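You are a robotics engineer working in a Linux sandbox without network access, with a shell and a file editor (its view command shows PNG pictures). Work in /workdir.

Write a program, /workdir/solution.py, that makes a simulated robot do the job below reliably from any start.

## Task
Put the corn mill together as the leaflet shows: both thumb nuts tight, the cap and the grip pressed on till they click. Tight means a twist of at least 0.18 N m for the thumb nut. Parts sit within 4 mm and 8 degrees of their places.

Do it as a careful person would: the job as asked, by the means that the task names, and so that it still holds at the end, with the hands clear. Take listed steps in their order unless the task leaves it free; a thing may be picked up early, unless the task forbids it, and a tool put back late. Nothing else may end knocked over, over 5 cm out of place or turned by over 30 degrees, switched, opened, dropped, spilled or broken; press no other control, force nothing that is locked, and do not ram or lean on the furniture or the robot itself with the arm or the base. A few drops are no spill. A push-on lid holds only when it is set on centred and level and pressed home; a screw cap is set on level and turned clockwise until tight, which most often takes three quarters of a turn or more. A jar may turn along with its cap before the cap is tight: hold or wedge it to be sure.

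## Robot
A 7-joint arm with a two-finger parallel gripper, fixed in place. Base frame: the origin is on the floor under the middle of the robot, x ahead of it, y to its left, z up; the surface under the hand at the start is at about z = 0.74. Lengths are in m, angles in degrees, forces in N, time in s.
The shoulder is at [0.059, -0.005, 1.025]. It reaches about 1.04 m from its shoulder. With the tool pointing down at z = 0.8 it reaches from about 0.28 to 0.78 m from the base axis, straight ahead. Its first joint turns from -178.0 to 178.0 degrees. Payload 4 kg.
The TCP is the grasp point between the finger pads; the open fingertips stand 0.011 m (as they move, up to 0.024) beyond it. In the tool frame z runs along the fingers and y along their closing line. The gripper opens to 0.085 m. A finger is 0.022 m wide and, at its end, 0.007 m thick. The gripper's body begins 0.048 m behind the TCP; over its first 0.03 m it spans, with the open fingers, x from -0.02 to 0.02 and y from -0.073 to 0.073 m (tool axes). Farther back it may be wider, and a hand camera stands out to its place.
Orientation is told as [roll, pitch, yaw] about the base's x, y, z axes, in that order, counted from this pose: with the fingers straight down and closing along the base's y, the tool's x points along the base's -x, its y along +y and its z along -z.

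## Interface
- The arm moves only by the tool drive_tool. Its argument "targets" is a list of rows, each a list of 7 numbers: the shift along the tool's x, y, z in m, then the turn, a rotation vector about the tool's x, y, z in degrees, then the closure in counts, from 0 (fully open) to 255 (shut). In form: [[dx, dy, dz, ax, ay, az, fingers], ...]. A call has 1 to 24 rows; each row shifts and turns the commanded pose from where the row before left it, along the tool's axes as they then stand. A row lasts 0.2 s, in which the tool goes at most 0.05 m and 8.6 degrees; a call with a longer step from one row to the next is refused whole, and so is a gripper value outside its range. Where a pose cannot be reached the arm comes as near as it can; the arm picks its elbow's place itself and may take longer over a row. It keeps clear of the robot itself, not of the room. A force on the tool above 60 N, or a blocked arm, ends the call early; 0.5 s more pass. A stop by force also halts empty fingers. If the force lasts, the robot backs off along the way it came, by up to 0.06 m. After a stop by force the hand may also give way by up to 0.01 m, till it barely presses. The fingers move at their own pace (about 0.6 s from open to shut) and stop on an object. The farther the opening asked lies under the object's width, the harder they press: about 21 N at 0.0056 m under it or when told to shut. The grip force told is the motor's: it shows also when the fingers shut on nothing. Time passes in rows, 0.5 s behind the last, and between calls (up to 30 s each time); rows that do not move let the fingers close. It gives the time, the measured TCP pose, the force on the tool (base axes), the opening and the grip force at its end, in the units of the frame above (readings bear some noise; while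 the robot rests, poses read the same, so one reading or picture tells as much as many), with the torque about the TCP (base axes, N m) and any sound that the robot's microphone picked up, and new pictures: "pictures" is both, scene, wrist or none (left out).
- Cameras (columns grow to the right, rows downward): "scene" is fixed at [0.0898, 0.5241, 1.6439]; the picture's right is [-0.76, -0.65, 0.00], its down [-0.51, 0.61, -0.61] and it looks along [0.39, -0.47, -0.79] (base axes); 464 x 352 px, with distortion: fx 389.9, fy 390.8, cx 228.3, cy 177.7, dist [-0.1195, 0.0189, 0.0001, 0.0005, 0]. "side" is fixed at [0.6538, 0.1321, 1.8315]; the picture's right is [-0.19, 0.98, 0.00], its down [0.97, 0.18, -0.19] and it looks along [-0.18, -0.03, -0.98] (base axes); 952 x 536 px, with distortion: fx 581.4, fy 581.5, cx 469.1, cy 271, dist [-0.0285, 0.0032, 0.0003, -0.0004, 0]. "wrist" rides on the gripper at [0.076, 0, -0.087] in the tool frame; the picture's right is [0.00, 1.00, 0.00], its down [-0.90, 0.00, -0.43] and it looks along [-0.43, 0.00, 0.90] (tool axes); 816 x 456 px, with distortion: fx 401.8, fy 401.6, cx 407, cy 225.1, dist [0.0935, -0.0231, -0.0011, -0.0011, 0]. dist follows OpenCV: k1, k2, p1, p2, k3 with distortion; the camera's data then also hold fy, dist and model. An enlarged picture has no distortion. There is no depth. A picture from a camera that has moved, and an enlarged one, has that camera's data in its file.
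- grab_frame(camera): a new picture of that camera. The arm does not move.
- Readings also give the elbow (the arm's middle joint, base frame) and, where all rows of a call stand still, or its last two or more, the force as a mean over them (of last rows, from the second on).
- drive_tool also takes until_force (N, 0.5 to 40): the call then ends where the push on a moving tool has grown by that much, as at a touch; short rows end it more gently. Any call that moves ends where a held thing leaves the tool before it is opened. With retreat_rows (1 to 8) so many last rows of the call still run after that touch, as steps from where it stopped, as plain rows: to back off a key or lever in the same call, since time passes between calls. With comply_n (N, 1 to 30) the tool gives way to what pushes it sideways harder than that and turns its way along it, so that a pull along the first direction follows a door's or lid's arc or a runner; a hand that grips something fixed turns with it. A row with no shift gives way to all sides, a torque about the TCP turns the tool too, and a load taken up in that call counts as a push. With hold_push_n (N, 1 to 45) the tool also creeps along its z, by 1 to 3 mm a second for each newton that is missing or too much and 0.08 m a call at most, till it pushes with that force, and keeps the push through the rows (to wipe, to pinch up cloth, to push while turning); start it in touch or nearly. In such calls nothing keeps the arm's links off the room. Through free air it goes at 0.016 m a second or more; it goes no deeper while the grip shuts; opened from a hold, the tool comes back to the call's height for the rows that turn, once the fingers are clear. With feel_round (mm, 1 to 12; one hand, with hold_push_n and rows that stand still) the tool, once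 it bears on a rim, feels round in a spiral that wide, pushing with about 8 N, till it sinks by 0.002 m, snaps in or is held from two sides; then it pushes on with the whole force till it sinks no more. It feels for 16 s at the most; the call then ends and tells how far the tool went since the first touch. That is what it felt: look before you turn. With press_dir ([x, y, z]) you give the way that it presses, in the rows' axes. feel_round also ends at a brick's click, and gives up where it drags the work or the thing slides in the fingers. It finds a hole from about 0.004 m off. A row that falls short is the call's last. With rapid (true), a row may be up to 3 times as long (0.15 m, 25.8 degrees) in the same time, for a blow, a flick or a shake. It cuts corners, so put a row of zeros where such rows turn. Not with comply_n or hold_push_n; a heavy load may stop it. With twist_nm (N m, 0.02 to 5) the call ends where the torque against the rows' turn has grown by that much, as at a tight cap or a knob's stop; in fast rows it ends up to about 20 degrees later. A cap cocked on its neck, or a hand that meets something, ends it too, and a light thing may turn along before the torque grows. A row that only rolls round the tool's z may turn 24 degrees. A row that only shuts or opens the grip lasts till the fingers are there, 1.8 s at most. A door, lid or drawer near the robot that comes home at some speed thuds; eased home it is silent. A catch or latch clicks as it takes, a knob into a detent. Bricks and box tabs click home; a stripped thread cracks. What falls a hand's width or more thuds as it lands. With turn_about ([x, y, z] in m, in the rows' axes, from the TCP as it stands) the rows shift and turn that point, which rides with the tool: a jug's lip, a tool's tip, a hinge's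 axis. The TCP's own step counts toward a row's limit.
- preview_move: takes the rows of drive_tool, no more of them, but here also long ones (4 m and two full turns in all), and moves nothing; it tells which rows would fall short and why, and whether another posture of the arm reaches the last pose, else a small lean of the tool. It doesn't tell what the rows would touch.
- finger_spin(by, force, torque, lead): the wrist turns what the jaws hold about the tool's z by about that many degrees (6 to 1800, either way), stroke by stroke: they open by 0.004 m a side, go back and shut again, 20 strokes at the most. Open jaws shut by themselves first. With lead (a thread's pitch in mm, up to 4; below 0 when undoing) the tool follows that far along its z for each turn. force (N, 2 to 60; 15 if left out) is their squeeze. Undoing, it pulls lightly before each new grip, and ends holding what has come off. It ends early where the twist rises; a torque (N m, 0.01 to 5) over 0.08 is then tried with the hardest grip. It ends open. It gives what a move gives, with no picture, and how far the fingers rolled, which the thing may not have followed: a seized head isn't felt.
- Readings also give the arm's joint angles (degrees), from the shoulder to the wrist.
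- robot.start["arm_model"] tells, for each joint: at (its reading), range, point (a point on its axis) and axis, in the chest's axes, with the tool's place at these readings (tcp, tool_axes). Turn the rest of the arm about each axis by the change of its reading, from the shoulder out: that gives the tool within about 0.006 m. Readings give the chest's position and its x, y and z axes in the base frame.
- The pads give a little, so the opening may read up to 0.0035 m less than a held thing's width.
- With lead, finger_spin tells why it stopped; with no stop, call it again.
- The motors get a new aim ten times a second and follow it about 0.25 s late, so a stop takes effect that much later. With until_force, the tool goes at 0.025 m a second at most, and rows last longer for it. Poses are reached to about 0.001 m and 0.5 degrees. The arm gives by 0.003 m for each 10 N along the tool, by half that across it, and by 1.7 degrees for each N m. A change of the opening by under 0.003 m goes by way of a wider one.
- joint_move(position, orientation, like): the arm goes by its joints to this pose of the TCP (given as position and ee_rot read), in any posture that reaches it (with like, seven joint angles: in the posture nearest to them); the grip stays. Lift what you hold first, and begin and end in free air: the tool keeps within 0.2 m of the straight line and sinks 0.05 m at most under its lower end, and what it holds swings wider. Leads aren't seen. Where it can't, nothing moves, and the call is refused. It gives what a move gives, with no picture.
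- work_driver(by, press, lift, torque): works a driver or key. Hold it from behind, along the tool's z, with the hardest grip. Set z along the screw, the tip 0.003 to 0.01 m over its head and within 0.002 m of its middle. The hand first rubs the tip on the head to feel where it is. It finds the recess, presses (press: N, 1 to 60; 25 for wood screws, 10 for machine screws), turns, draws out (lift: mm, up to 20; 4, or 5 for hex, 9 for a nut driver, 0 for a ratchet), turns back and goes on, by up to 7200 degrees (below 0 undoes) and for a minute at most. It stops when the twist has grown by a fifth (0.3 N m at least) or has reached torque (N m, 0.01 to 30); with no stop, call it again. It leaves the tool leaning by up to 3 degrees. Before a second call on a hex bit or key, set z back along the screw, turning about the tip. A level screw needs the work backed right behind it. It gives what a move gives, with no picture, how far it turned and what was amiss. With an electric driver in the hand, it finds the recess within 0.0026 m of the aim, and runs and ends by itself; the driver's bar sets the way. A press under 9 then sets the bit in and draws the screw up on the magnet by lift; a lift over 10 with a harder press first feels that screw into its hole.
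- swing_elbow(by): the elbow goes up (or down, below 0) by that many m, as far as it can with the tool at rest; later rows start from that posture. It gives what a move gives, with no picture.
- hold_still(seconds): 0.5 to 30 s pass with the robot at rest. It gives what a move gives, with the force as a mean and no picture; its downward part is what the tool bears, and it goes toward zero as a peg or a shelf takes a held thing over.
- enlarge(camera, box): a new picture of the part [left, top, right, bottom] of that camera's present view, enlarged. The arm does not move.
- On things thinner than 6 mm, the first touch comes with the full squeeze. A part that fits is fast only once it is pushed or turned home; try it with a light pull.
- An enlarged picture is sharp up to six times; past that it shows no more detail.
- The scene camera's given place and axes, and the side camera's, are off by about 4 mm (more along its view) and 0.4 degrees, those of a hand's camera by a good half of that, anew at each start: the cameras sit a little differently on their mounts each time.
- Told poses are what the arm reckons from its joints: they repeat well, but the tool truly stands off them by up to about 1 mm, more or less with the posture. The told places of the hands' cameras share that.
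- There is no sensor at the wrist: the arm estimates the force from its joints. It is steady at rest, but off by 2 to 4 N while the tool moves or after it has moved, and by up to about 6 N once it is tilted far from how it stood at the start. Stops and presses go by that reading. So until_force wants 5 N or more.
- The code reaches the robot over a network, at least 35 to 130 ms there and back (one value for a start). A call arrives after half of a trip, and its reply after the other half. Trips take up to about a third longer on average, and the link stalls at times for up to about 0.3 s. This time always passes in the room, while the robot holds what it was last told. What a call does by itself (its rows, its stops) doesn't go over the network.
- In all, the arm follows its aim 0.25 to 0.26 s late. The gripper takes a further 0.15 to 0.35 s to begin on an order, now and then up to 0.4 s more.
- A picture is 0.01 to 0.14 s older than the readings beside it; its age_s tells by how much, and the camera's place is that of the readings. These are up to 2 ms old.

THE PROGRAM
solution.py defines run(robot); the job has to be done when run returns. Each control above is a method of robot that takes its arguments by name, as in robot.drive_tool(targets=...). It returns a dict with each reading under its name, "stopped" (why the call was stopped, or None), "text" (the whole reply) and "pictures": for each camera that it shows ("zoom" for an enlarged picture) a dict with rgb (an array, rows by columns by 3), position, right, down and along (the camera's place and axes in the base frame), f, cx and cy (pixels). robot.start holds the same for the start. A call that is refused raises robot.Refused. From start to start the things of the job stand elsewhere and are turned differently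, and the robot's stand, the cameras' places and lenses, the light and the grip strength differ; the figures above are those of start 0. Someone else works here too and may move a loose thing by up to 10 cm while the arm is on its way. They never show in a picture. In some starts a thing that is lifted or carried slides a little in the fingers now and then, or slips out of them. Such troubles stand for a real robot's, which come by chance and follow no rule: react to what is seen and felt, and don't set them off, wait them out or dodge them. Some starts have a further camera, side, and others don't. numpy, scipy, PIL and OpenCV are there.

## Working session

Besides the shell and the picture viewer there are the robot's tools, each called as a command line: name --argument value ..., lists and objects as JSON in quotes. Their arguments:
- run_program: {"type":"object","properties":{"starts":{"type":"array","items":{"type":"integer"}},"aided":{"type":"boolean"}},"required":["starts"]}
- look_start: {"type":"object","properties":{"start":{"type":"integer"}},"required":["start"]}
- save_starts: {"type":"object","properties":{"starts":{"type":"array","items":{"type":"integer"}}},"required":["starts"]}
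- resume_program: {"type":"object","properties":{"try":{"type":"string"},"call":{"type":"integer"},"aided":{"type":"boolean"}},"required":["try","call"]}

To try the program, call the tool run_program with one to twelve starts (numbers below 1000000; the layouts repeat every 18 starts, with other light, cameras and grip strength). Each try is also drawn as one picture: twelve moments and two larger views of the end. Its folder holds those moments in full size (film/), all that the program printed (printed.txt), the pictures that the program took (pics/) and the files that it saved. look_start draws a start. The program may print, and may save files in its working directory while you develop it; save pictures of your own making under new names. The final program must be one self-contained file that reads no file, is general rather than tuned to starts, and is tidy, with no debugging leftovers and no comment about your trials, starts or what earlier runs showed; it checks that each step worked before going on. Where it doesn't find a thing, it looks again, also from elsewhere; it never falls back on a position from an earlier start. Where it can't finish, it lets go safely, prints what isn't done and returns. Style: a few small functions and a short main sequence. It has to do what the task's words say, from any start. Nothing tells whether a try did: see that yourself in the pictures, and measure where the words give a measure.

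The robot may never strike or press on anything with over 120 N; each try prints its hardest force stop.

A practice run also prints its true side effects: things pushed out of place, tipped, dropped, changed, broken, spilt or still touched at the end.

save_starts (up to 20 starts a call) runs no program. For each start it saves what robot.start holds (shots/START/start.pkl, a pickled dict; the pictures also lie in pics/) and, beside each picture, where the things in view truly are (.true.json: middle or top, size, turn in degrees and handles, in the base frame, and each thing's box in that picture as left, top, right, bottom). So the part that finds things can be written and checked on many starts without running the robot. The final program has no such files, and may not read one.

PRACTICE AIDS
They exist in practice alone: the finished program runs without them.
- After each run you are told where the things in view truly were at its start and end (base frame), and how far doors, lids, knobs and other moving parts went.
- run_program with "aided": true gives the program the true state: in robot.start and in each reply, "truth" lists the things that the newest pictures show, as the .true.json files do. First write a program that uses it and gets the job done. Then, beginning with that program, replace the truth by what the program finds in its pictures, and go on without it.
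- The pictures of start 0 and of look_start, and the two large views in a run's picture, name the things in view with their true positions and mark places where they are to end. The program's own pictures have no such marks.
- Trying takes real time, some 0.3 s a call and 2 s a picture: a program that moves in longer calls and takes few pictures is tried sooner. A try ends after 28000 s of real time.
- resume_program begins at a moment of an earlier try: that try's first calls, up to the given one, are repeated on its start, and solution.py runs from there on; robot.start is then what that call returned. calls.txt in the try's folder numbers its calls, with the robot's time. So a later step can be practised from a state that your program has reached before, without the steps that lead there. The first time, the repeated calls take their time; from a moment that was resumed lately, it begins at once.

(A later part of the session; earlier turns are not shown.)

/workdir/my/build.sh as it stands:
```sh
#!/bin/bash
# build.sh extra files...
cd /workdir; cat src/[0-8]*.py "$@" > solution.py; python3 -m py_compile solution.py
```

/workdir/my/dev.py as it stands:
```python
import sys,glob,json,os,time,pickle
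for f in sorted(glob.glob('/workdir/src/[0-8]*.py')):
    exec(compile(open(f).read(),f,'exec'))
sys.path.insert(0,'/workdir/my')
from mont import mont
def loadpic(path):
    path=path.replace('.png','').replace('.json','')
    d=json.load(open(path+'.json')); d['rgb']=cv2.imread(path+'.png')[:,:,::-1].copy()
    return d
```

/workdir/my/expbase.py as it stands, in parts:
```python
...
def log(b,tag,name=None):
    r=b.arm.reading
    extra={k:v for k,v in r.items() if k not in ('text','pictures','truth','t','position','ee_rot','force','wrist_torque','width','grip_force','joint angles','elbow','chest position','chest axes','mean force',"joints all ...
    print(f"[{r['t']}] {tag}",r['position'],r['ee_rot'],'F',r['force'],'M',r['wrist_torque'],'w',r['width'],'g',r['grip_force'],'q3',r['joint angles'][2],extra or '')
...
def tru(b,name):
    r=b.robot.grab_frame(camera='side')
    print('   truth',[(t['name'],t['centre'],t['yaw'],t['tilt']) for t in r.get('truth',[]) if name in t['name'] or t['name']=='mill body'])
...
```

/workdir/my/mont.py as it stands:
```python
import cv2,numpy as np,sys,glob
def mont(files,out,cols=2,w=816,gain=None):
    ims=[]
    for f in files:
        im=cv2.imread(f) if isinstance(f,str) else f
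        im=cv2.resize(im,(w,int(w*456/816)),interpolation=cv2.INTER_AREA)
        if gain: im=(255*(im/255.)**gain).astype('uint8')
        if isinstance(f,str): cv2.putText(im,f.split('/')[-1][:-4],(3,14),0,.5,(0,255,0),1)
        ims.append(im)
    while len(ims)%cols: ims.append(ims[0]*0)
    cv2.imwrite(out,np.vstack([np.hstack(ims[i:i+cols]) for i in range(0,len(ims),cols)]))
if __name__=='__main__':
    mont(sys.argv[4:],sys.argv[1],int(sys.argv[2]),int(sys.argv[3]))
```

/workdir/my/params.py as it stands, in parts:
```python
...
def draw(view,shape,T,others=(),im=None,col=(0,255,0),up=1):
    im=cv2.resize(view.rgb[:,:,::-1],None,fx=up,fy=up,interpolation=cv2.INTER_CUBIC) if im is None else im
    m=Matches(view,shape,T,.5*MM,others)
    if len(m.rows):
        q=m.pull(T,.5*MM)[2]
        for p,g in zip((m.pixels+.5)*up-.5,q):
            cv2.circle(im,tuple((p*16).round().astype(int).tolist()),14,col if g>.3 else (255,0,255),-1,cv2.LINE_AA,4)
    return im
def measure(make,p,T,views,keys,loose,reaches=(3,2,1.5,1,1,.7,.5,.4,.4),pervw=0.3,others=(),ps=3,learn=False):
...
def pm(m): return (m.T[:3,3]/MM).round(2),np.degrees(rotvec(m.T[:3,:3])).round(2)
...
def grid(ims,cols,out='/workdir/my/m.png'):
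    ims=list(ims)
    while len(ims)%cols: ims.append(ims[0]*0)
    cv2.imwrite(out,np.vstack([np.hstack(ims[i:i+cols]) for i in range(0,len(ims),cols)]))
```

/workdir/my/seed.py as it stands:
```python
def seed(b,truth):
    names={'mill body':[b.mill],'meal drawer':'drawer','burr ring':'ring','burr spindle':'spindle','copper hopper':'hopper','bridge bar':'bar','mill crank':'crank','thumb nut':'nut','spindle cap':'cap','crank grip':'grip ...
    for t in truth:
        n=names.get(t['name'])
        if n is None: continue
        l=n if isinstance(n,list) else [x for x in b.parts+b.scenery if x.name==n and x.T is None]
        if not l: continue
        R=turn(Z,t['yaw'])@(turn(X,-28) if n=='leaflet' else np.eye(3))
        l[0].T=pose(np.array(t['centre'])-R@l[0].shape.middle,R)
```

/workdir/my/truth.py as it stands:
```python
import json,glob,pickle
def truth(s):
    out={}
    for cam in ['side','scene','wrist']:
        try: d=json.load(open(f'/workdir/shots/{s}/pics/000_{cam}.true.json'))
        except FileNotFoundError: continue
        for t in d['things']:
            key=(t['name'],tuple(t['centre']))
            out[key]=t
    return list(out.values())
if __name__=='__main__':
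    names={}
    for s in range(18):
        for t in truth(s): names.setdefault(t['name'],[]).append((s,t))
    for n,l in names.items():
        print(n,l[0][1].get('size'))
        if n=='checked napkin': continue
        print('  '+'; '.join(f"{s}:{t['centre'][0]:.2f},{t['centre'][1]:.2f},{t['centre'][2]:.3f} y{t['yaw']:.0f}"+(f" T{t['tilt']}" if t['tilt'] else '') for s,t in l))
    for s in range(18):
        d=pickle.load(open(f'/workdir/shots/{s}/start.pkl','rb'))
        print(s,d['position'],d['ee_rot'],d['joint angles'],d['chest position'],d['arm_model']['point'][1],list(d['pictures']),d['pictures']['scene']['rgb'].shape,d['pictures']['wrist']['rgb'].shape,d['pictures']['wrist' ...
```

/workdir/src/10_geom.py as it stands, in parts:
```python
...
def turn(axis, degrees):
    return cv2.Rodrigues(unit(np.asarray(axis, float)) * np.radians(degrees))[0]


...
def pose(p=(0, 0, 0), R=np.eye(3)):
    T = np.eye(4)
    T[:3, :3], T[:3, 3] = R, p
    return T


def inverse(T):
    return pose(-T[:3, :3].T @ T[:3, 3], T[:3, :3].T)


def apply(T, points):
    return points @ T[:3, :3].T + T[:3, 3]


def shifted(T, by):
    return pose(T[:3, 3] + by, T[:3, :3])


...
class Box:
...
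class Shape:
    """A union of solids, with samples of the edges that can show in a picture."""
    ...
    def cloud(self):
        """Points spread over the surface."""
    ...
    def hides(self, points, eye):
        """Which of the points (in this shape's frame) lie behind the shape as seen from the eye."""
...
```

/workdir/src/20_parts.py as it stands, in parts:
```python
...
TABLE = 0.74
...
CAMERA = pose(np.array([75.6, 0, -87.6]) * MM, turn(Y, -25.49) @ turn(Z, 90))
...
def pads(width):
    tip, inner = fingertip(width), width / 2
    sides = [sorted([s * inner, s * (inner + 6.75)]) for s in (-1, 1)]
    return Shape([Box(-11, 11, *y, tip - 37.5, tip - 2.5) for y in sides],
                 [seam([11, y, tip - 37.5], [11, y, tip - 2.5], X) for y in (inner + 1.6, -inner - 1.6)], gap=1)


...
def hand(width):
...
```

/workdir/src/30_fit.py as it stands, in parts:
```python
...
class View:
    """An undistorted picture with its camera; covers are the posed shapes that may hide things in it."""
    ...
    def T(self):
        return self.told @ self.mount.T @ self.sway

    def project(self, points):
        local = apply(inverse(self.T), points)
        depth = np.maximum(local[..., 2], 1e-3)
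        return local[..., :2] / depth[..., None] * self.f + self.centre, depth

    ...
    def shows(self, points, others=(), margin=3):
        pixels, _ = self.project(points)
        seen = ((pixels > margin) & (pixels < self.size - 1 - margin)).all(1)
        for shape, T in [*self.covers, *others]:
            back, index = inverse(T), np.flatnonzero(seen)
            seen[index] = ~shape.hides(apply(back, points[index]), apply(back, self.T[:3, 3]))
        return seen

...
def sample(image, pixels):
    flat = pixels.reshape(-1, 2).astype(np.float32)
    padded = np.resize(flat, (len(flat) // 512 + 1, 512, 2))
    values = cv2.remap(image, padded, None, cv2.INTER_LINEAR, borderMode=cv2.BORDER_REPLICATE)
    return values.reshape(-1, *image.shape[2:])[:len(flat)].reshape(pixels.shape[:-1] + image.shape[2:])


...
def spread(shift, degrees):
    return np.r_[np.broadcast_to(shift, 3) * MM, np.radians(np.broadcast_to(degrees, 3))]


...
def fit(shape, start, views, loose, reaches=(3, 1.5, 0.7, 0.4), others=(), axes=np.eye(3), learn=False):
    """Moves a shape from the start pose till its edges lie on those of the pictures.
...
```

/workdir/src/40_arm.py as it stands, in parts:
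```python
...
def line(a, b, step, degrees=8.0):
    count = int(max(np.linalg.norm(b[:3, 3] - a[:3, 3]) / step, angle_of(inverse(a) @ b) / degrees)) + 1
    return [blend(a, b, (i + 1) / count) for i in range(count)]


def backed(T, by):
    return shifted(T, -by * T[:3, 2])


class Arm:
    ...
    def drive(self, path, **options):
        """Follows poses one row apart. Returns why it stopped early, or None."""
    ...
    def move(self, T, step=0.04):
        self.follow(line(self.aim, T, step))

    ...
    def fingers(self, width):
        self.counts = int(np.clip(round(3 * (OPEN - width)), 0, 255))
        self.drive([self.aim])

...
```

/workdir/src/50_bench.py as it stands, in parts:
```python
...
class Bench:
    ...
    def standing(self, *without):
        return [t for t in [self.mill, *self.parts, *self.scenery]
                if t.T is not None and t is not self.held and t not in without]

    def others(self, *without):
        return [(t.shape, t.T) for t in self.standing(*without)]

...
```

```bash
cd /workdir
cat > my/exp6.py <<'E'
def run(robot):
    st=pickle.load(open('/workdir/shots/2/start.pkl','rb'))
    r=robot.hold_still(seconds=.5); robot.start={**st,**r}
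    b=Bench(robot); arm=b.arm; arm.counts=255
    def go(T,tag,**o):
        print(arm.drive(line(arm.aim,T,.005,2),**o)); log(b,tag); tru(b,'mill body')
    go(shifted(arm.aim,[-.03,0,0]),'x'); go(shifted(arm.aim,[-.05,0,0]),'x'); go(shifted(arm.aim,[0,.025,0]),'y');go(shifted(arm.aim,[0,-.025,0]),'y')
    go(pose(arm.aim[:3,3],turn(Z,20)@arm.aim[:3,:3]),'turn');go(pose(arm.aim[:3,3],turn(Z,25)@arm.aim[:3,:3]),'turn')
    arm.fingers(85); log(b,'open'); arm.move(backed(arm.aim,.12)); tru(b,'mill body')
E
my/build.sh my/seed.py my/expbase.py my/exp6.py
```

```text
(no output)
```

resume_program --try "009_start2" --call 29 --aided true

```text
start 2: the program ran to its end; ended at 55 s after 16 calls; force stops 0; side effects: none; picture: runs/013_start2/film.png
truly, at the start (base frame, m): mill body middle [0.67, 0.01, 0.825], turned 81.0 degrees; meal drawer middle [0.581, 0.375, 0.772], turned 24.0 degrees; burr ring middle [0.448, 0.066, 0.753], turned -70.0 degrees; burr spindle middle [0.677, 0.226, 0.815], turned 116.0 degrees; copper hopper middle [0.708, 0.431, 0.774], turned 50.0 degrees; bridge bar middle [0.629, -0.136, 0.754], turned -170.0 degrees; mill crank middle [0.495, -0.092, 0.755], turned -61.0 degrees; thumb nut middle [0.46, -0.235, 0.747], turned 107.0 degrees; thumb nut middle [0.518, -0.212, 0.759], turned -122.0 degrees; spindle cap middle [0.637, -0.326, 0.761], turned 138.0 degrees; crank grip middle [0.651, -0.379, 0.773], turned -54.0 degrees; hopper board middle [0.631, 0.275, 0.746], turned -82.0 degrees
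truly, at the end (base frame, m): mill body middle [0.584, 0.026, 0.825], turned 81.0 degrees; meal drawer middle [0.581, 0.375, 0.772], turned 24.0 degrees; burr ring middle [0.448, 0.066, 0.753], turned -70.0 degrees; burr spindle middle [0.677, 0.226, 0.815], turned 116.0 degrees; copper hopper middle [0.708, 0.431, 0.774], turned 50.0 degrees; bridge bar middle [0.629, -0.136, 0.754], turned -170.0 degrees; mill crank middle [0.495, -0.092, 0.755], turned -61.0 degrees; thumb nut middle [0.46, -0.235, 0.747], turned 107.0 degrees; thumb nut middle [0.518, -0.212, 0.759], turned -122.0 degrees; spindle cap middle [0.637, -0.326, 0.761], turned 138.0 degrees; crank grip middle [0.651, -0.379, 0.773], turned -54.0 degrees; mill leaflet middle [0.885, -0.01, 0.873], turned -90.0 degrees; hopper board middle [0.631, 0.275, 0.746], turned -82.0 degrees; crank board middle [0.626, -0.27, 0.746], turned -88.0 degrees
None
[37.7] x [0.6482, 0.0085, 0.8392] [-0.5, 0.1, 80.8] F [13.8, -1.5, -0.6] M [0.19, -0.36, -0.23] w 0.072 g 26.7 q3 56.8 
   truth [('mill body', [0.648, 0.009, 0.826], 80.0, 0)]
None
[40.6] x [0.5986, 0.0086, 0.8395] [-0.6, 0.0, 80.8] F [14.6, -1.5, 0.5] M [0.36, 0.12, -0.02] w 0.072 g 26.8 q3 58.1 
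   truth [('mill body', [0.599, 0.01, 0.825], 78.0, 0)]
None
[42.3] y [0.5941, 0.0259, 0.8393] [-0.3, 0.8, 80.4] F [6.2, -14.0, 0.4] M [0.33, -0.34, -0.08] w 0.072 g 26.8 q3 58.4 
   truth [('mill body', [0.594, 0.021, 0.825], 79.0, 0)]
None
[44.2] y [0.5928, 0.0177, 0.8387] [-0.2, -0.5, 81.4] F [-0.5, 10.6, -0.2] M [0.1, -0.33, 0.09] w 0.072 g 26.6 q3 57.3 
   truth [('mill body', [0.593, 0.02, 0.825], 79.0, 0)]
None
[46.9] turn [0.5946, 0.008, 0.8392] [-0.5, 0.5, 99.4] F [2.9, -0.9, -0.2] M [0.0, -0.55, -0.67] w 0.0703 g 27.1 q3 54.5 
   truth [('mill body', [0.593, 0.02, 0.825], 79.0, 0)]
None
[50.6] turn [0.6005, 0.0022, 0.8429] [-0.3, 1.3, 125.1] F [13.5, -7.6, 1.1] M [-0.15, -0.5, -0.16] w 0.0588 g 24.0 q3 48.3 
   truth [('mill body', [0.584, 0.026, 0.825], 81.0, 0)]
[53.0] open [0.6008, 0.0011, 0.844] [-0.5, 2.4, 124.5] F [-1.7, 2.4, 0.1] M [-0.08, -0.21, -0.06] w 0.0852 g 0.1 q3 48.7 
   truth [('mill body', [0.584, 0.026, 0.825], 81.0, 0)]
```

```bash
cd /workdir
cat > my/data.py <<'E'
exec(open('/workdir/my/dev.py').read()); exec(open('/workdir/my/params.py').read()); exec(open('/workdir/my/seed.py').read())
from truth import truth
class FakeRobot:
    def __init__(s,n): s.start=pickle.load(open(f'/workdir/shots/{n%18}/start.pkl','rb'))
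def rundir(s): return glob.glob(f'/workdir/runs/01[01]_start{s}')[0]
def mkview(f,mount,w=85):
    v=View(loadpic(f),mount); v.tool=v.told@inverse(CAMERA); v.covers=[(hand(w),v.tool)]; return v
def load(s):
    d=json.load(open(rundir(s)+'/data.json')); fs=sorted(glob.glob(rundir(s)+'/pics/*_zoom.png'))
    b=Bench(FakeRobot(s)); views={}
    for n,f in zip(d['names'],fs): views.setdefault(n,[]).append(mkview(f,b.mount))
    tr={(t['name'],tuple(t['centre'])):t for t in d['truth']+truth(s%18)}
    b.truth=list(tr.values())
    v=views['survey'][0]; c=v.covers; v.covers=[]; b.padscore=fit(pads(85.2),v.tool,[v],spread(.01,.01),(4,3,2,1,.5,.4),learn=True)[1]; v.covers=c
    return b,views
NAMES={'mill body':'mill','meal drawer':'drawer','burr ring':'ring','burr spindle':'spindle','copper hopper':'hopper','bridge bar':'bar','mill crank':'crank','thumb nut':'nut','spindle cap':'cap','crank grip':'grip','crank board':'board','hopper board':'board','mill leaflet':'leaflet'}
E
cat > my/c1.py <<'E'
exec(open('/workdir/my/data.py').read())
out={}
for s in range(18,36):
    b,views=load(s); seed(b,b.truth)
    print(s,round(b.padscore,2),pm(b.mount),[ (t['size'],t['centre'],t['yaw'],t['tilt'],t['foot_top_z']) for t in b.truth if 'leaf' in t['name']])
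    tilt={NAMES.get(t['name']) for t in b.truth if t.get('tilt')}
    for v in views['survey']:
        L=np.log(cv2.GaussianBlur(v.rgb,(0,0),.8).astype(np.float32)+8); F=np.dstack([L[...,0]-L[...,1],L[...,1]-L[...,2],L[...,1]])
        g=np.array([(x,y,TABLE) for x in np.arange(.3,.8,.02) for y in np.arange(-.45,.5,.02)]) if s%18 not in (3,8,15,7) else np.array([turn(Z,-40)@(x,y,TABLE) for x in np.arange(.4,.7,.02) for y in np.arange(-.3,.3,.02)])
        g=g[v.shows(g)]
        if len(g)<50: continue
        tab=sample(F,v.project(g)[0]); ref=np.median(tab,0)
        out.setdefault('ref',[]).append(ref[None])
        g=g[v.shows(g,b.others())]; out.setdefault('table',[]).append(sample(F,v.project(g)[0])-ref)
        for p in b.standing():
            if p.name in tilt and p.name!='leaflet': continue
            pts=p.shape.cloud[np.random.permutation(len(p.shape.cloud))[:300]]
            pts=pts[~p.shape.hides(pts,apply(inverse(p.T),v.T[:3,3]))]; pts=apply(p.T,pts); pts=pts[v.shows(pts,b.others(p))]
            pts=pts+(apply(p.T,p.shape.middle)-pts)*.15
            if len(pts): out.setdefault(p.name,[]).append(sample(F,v.project(pts)[0])-ref)
pickle.dump(out,open('my/col.pkl','wb'))
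ims=[]
for k,l in out.items():
    a=np.vstack(l); print(k,len(a),np.percentile(a,[10,50,90],0).T.round(2).tolist())
    H=np.histogram2d(-a[:,1],a[:,0],bins=100,range=[[-1.5,1],[-.8,1.2]])[0]; im=cv2.applyColorMap((255*(H/H.max())**.4).astype(np.uint8),cv2.COLORMAP_JET); im=cv2.resize(im,(300,300),interpolation=0)
    cv2.line(im,(120,0),(120,300),(255,255,255)); cv2.line(im,(0,180),(300,180),(255,255,255)); cv2.putText(im,k,(5,20),0,.7,(255,255,255),2); ims.append(im)
grid(ims,5)
E
rm -f my/m.png; python3 my/c1.py
```

```text
18 0.76 (array([-0.3 ,  1.27,  1.95]), array([-0.  ,  0.05, -0.08])) []
19 0.78 (array([-0.43,  0.09, -0.18]), array([ 0.  , -0.03,  0.05])) []
20 0.74 (array([-0.21,  1.87, -1.23]), array([ 0.  , -0.05, -0.07])) []
21 0.74 (array([ 0.82, -1.64,  1.83]), array([0.11, 0.06, 0.03])) []
22 0.82 (array([0.73, 2.01, 4.48]), array([-0.04,  0.12,  0.1 ])) []
23 0.71 (array([-0.36,  0.65, -1.27]), array([ 0.1 ,  0.05, -0.01])) []
24 0.74 (array([1.33, 0.3 , 1.44]), array([ 0.04, -0.06,  0.05])) []
25 0.73 (array([-0.41,  1.4 , -2.31]), array([-0.03,  0.02, -0.1 ])) []
26 0.75 (array([ 1.77, -1.87, -3.54]), array([ 0.04,  0.13, -0.07])) []
27 0.74 (array([-0.14,  0.38, -0.71]), array([0.06, 0.02, 0.05])) []
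28 0.71 (array([-0.62,  1.94,  2.31]), array([0.02, 0.07, 0.08])) []
29 0.76 (array([-1.82, -0.19,  2.17]), array([-0.  ,  0.  ,  0.18])) []
30 0.78 (array([ 2.11, -0.39, -0.06]), array([0.03, 0.05, 0.02])) []
31 0.76 (array([ 2.58, -0.04,  2.85]), array([ 0.03,  0.14, -0.06])) []
32 0.79 (array([0.56, 0.32, 5.4 ]), array([0.05, 0.09, 0.1 ])) []
33 0.72 (array([-1.45,  2.28, -2.12]), array([-0.05,  0.  , -0.16])) []
34 0.75 (array([-0.11, -0.69,  1.75]), array([-0.01, -0.06,  0.03])) [([0.42, 0.193, 0.265], [0.888, -0.008, 0.873], -89.0, 0, [0.74, 1.005])]
35 0.78 (array([-2.14, -0.26, -0.9 ]), array([-0.02, -0.03,  0.02])) []
ref 86 [[0.17, 0.23, 0.26], [0.3, 0.37, 0.4], [4.64, 4.94, 5.26]]
table 35498 [[-0.09, 0.01, 0.06], [-0.12, 0.02, 0.06], [-0.45, 0.01, 0.36]]
mill 4551 [[-0.21, -0.17, -0.07], [-0.36, -0.32, -0.21], [-1.28, -0.86, -0.37]]
drawer 5144 [[-0.06, -0.01, 0.1], [-0.06, 0.0, 0.14], [-0.93, -0.45, 0.09]]
ring 6594 [[-0.2, -0.09, 0.03], [-0.33, -0.17, 0.01], [-1.23, -0.46, 0.18]]
spindle 6084 [[-0.12, -0.05, 0.03], [-0.23, -0.05, 0.04], [-0.57, -0.27, 0.02]]
hopper 4129 [[0.02, 0.4, 0.65], [0.01, 0.33, 0.6], [-1.37, -0.92, -0.33]]
bar 8652 [[0.38, 0.59, 0.7], [-0.3, -0.26, -0.12], [-1.08, -0.58, -0.2]]
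crank 7957 [[-0.2, -0.15, -0.06], [-0.37, -0.32, -0.14], [-1.1, -0.58, -0.14]]
cap 8789 [[-0.14, 0.1, 0.22], [-0.07, 0.59, 1.01], [-0.7, -0.26, 0.38]]
board 10228 [[-0.19, -0.07, -0.02], [-0.17, -0.04, 0.03], [-0.22, 0.22, 0.59]]
nut 12971 [[-0.11, 0.09, 0.17], [0.01, 0.58, 0.86], [-0.78, -0.33, 0.28]]
grip 5733 [[0.05, 0.12, 0.22], [-0.11, -0.03, 0.14], [-1.06, -0.53, 0.03]]
leaflet 252 [[-0.2, -0.14, -0.04], [-0.32, -0.27, -0.21], [-0.5, 0.24, 0.52]]
```

View /workdir/my/m.png

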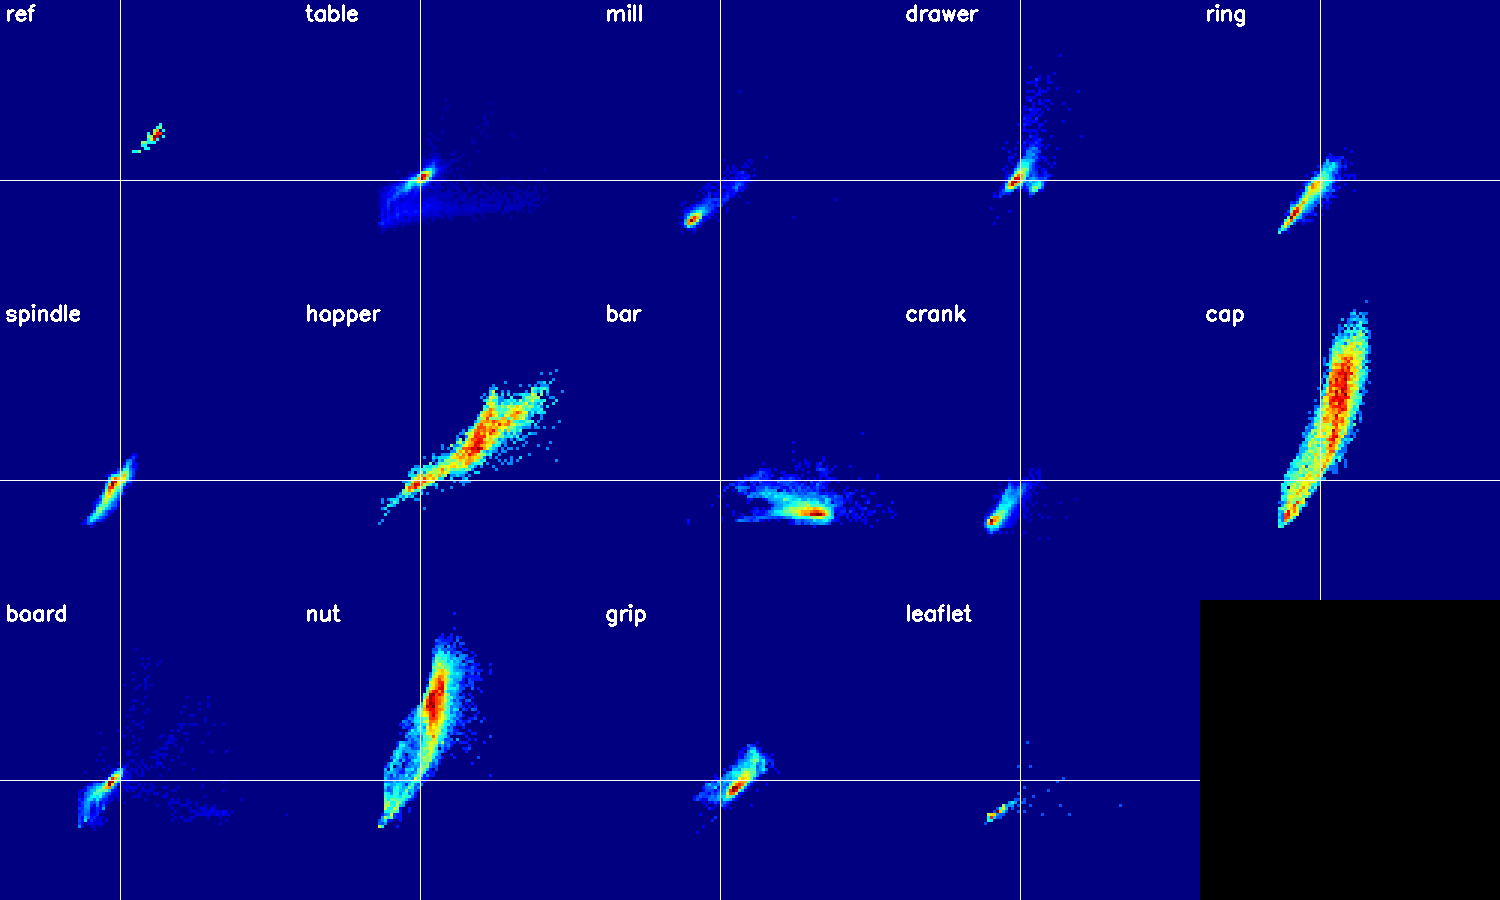

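```bash
cd /workdir && cat > my/c2.py <<'E'
exec(open('/workdir/my/data.py').read())
# measure leaflet
b,views=load(34); vs=[v for v in views['survey'][:3]]
def leaf_s(p): return Shape([Box(-p['w'],p['w'],0,3,0,p['h'])],gap=5)
R=turn(Z,-89)@turn(X,-28); T=pose(np.array([.888,-.008,.873])-R@[0,0,.15],R)
T=shifted(T,[-.025,0,0])
p,T,_=measure(leaf_s,dict(w=210,h=300),T,vs,['w'],spread([20,5,1],[3,3,2]),(15,10,6,4,3,2,1,1))
print(T)
grid([draw(v,leaf_s(p),T) for v in vs[:2]],2)
# drawer, spindle, nut
for name,mk,p0,keys in (('drawer',drawer_s,dict(w=28,t=4,h=40,y0=-34,y1=61,yf=-42,fw=28,fh=40,kn=4,k1=5,kr=8.4,k2=10,k3=19,kz=20),['w','t','h','y0','yf','fw','fh','kr','k2','k3','kz']),
   ('spindle',spin_s,dict(r0=17,z0=3,r1=8,z1=28,rs=6,z2=98.7,q=3.8,z3=114,rp=2.5,h=126),['r0','z0','r1','z1','rs','z2','rp','h']),
   ('grip',grip_s,dict(r=11.9,z1=23.5,R=15,z2=27.7,z3=36,r4=12.6,z4=39.2,r5=6,h=42),['r','z1','R','z2','z3','r4','z4'])):
  for s in (18,19,21,29,30,35):
    b,views=load(s); seed(b,b.truth); t=[p for p in b.parts if p.name==name][0]
    if name=='grip' and s==18: continue
    measure(mk,p0,t.T,views[name],keys,spread([2,2,.3],[.2,.2,3]),(1.5,1,.7,.5,.4),ps=1.5)
E
rm -f my/m.png; python3 my/c2.py
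```

```text
score 0.94 w=210.3(0.3) T [ 0.7911 -0.0098  0.7463] -89.5 30.3
[[ 9.10206706e-03  8.63662217e-01  5.03988816e-01  7.91070909e-01]
 [-9.99958307e-01  8.23037833e-03  3.95528772e-03 -9.83171542e-03]
 [-7.31986072e-04 -5.04003805e-01  8.63701122e-01  7.46345121e-01]
 [ 0.00000000e+00  0.00000000e+00  0.00000000e+00  1.00000000e+00]]
score 0.72 w=27.7(0.1) t=3.5(0.1) h=39.9(0.4) y0=-32.8(0.2) yf=-41.1(0.2) fw=27.5(0.2) fh=40.0(0.5) kr=8.6(0.2) k2=10.6(0.8) k3=19.4(0.3) kz=21.0(0.6) T [0.4668 0.1828 0.74  ] 64.3 0.4
score 0.68 w=27.7(0.1) t=3.7(0.1) h=40.1(0.4) y0=-32.6(0.3) yf=-40.6(0.2) fw=27.7(0.2) fh=40.5(0.5) kr=8.2(0.3) k2=10.3(1.0) k3=19.8(0.3) kz=20.5(0.6) T [0.6801 0.3264 0.7515] -122.4 0.4
score 0.68 w=27.4(0.1) t=3.2(0.1) h=40.4(0.4) y0=-31.9(0.3) yf=-40.5(0.2) fw=27.6(0.2) fh=40.4(0.6) kr=8.7(0.2) k2=10.1(0.3) k3=19.1(0.3) kz=21.2(0.6) T [ 0.6458 -0.3314  0.7518] 43.0 0.3
score 0.60 w=27.8(0.1) t=3.6(0.1) h=39.2(0.4) y0=-33.1(0.3) yf=-41.4(0.2) fw=27.7(0.2) fh=39.6(0.6) kr=8.5(0.2) k2=10.1(0.3) k3=19.0(0.4) kz=21.1(0.6) T [0.6051 0.2553 0.7512] -76.1 1.1
score 0.68 w=27.5(0.1) t=2.6(0.1) h=40.9(0.4) y0=-32.7(0.2) yf=-40.8(0.2) fw=27.7(0.2) fh=39.6(0.5) kr=8.7(0.2) k2=10.7(0.8) k3=19.4(0.3) kz=20.6(0.6) T [0.4422 0.3855 0.7404] -170.7 1.0
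score 0.57 w=28.0(0.1) t=4.0(0.1) h=39.9(0.5) y0=-34.3(0.3) yf=-41.7(0.3) fw=27.9(0.2) fh=39.3(0.5) kr=8.4(0.3) k2=10.2(0.3) k3=18.9(0.3) kz=20.1(0.6) T [0.6221 0.2707 0.7511] 166.0 0.5
score 0.61 r0=17.4(0.2) z0=2.8(1.1) r1=6.4(0.3) z1=28.3(1.1) rs=5.9(0.1) z2=99.2(0.7) rp=2.5(0.2) h=125.5(0.7) T [0.5715 0.4665 0.752 ] 132.7 0.1
score 0.64 r0=18.0(0.2) z0=2.3(1.0) r1=6.1(0.3) z1=28.2(1.1) rs=5.9(0.1) z2=99.3(0.7) rp=2.5(0.2) h=125.5(0.6) T [0.5855 0.4716 0.7518] -175.9 0.2
score 0.64 r0=17.7(0.2) z0=3.1(1.0) r1=6.0(0.3) z1=28.5(1.1) rs=5.9(0.1) z2=99.5(0.7) rp=2.5(0.2) h=125.5(0.6) T [ 0.7075 -0.154   0.7526] -13.8 0.0
score 0.66 r0=17.5(0.2) z0=2.7(1.1) r1=6.2(0.3) z1=28.0(1.1) rs=5.9(0.1) z2=99.1(0.7) rp=2.5(0.2) h=125.5(0.6) T [0.4707 0.0999 0.7398] -179.9 0.1
score 0.59 r0=17.4(0.2) z0=2.8(1.1) r1=6.3(0.4) z1=28.5(1.1) rs=5.9(0.1) z2=99.3(0.7) rp=2.5(0.2) h=125.5(0.7) T [0.5491 0.472  0.7525] -153.4 0.1
score 0.60 r0=17.7(0.2) z0=2.5(1.1) r1=6.2(0.3) z1=27.9(1.1) rs=5.9(0.1) z2=98.9(0.7) rp=2.5(0.2) h=125.3(0.7) T [0.5361 0.4559 0.7514] -48.0 0.1
score 0.77 r=11.9(0.2) z1=23.5(1.5) R=14.9(0.2) z2=27.4(0.9) z3=35.6(0.8) r4=12.6(1.5) z4=39.2(1.5) T [0.4927 0.0084 0.7518] 177.8 0.0
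score 0.82 r=11.8(0.2) z1=23.5(1.5) R=14.9(0.2) z2=27.9(0.9) z3=36.1(0.7) r4=12.6(1.5) z4=39.2(1.5) T [ 0.3657 -0.4143  0.7405] -146.4 0.1
score 0.82 r=11.9(0.2) z1=23.5(1.5) R=14.9(0.2) z2=27.3(0.9) z3=35.4(0.8) r4=12.6(1.5) z4=39.2(1.5) T [ 0.5598 -0.1171  0.7517] -24.7 0.1
score 0.79 r=11.8(0.2) z1=23.5(1.5) R=14.9(0.2) z2=27.7(0.9) z3=36.0(0.8) r4=12.6(1.5) z4=39.2(1.5) T [ 0.4559 -0.1     0.7403] 9.9 0.1
score 0.73 r=12.1(0.2) z1=23.5(1.5) R=15.0(0.2) z2=27.1(0.9) z3=35.3(0.8) r4=12.6(1.5) z4=39.2(1.5) T [0.4994 0.0883 0.7394] -149.4 0.0
```

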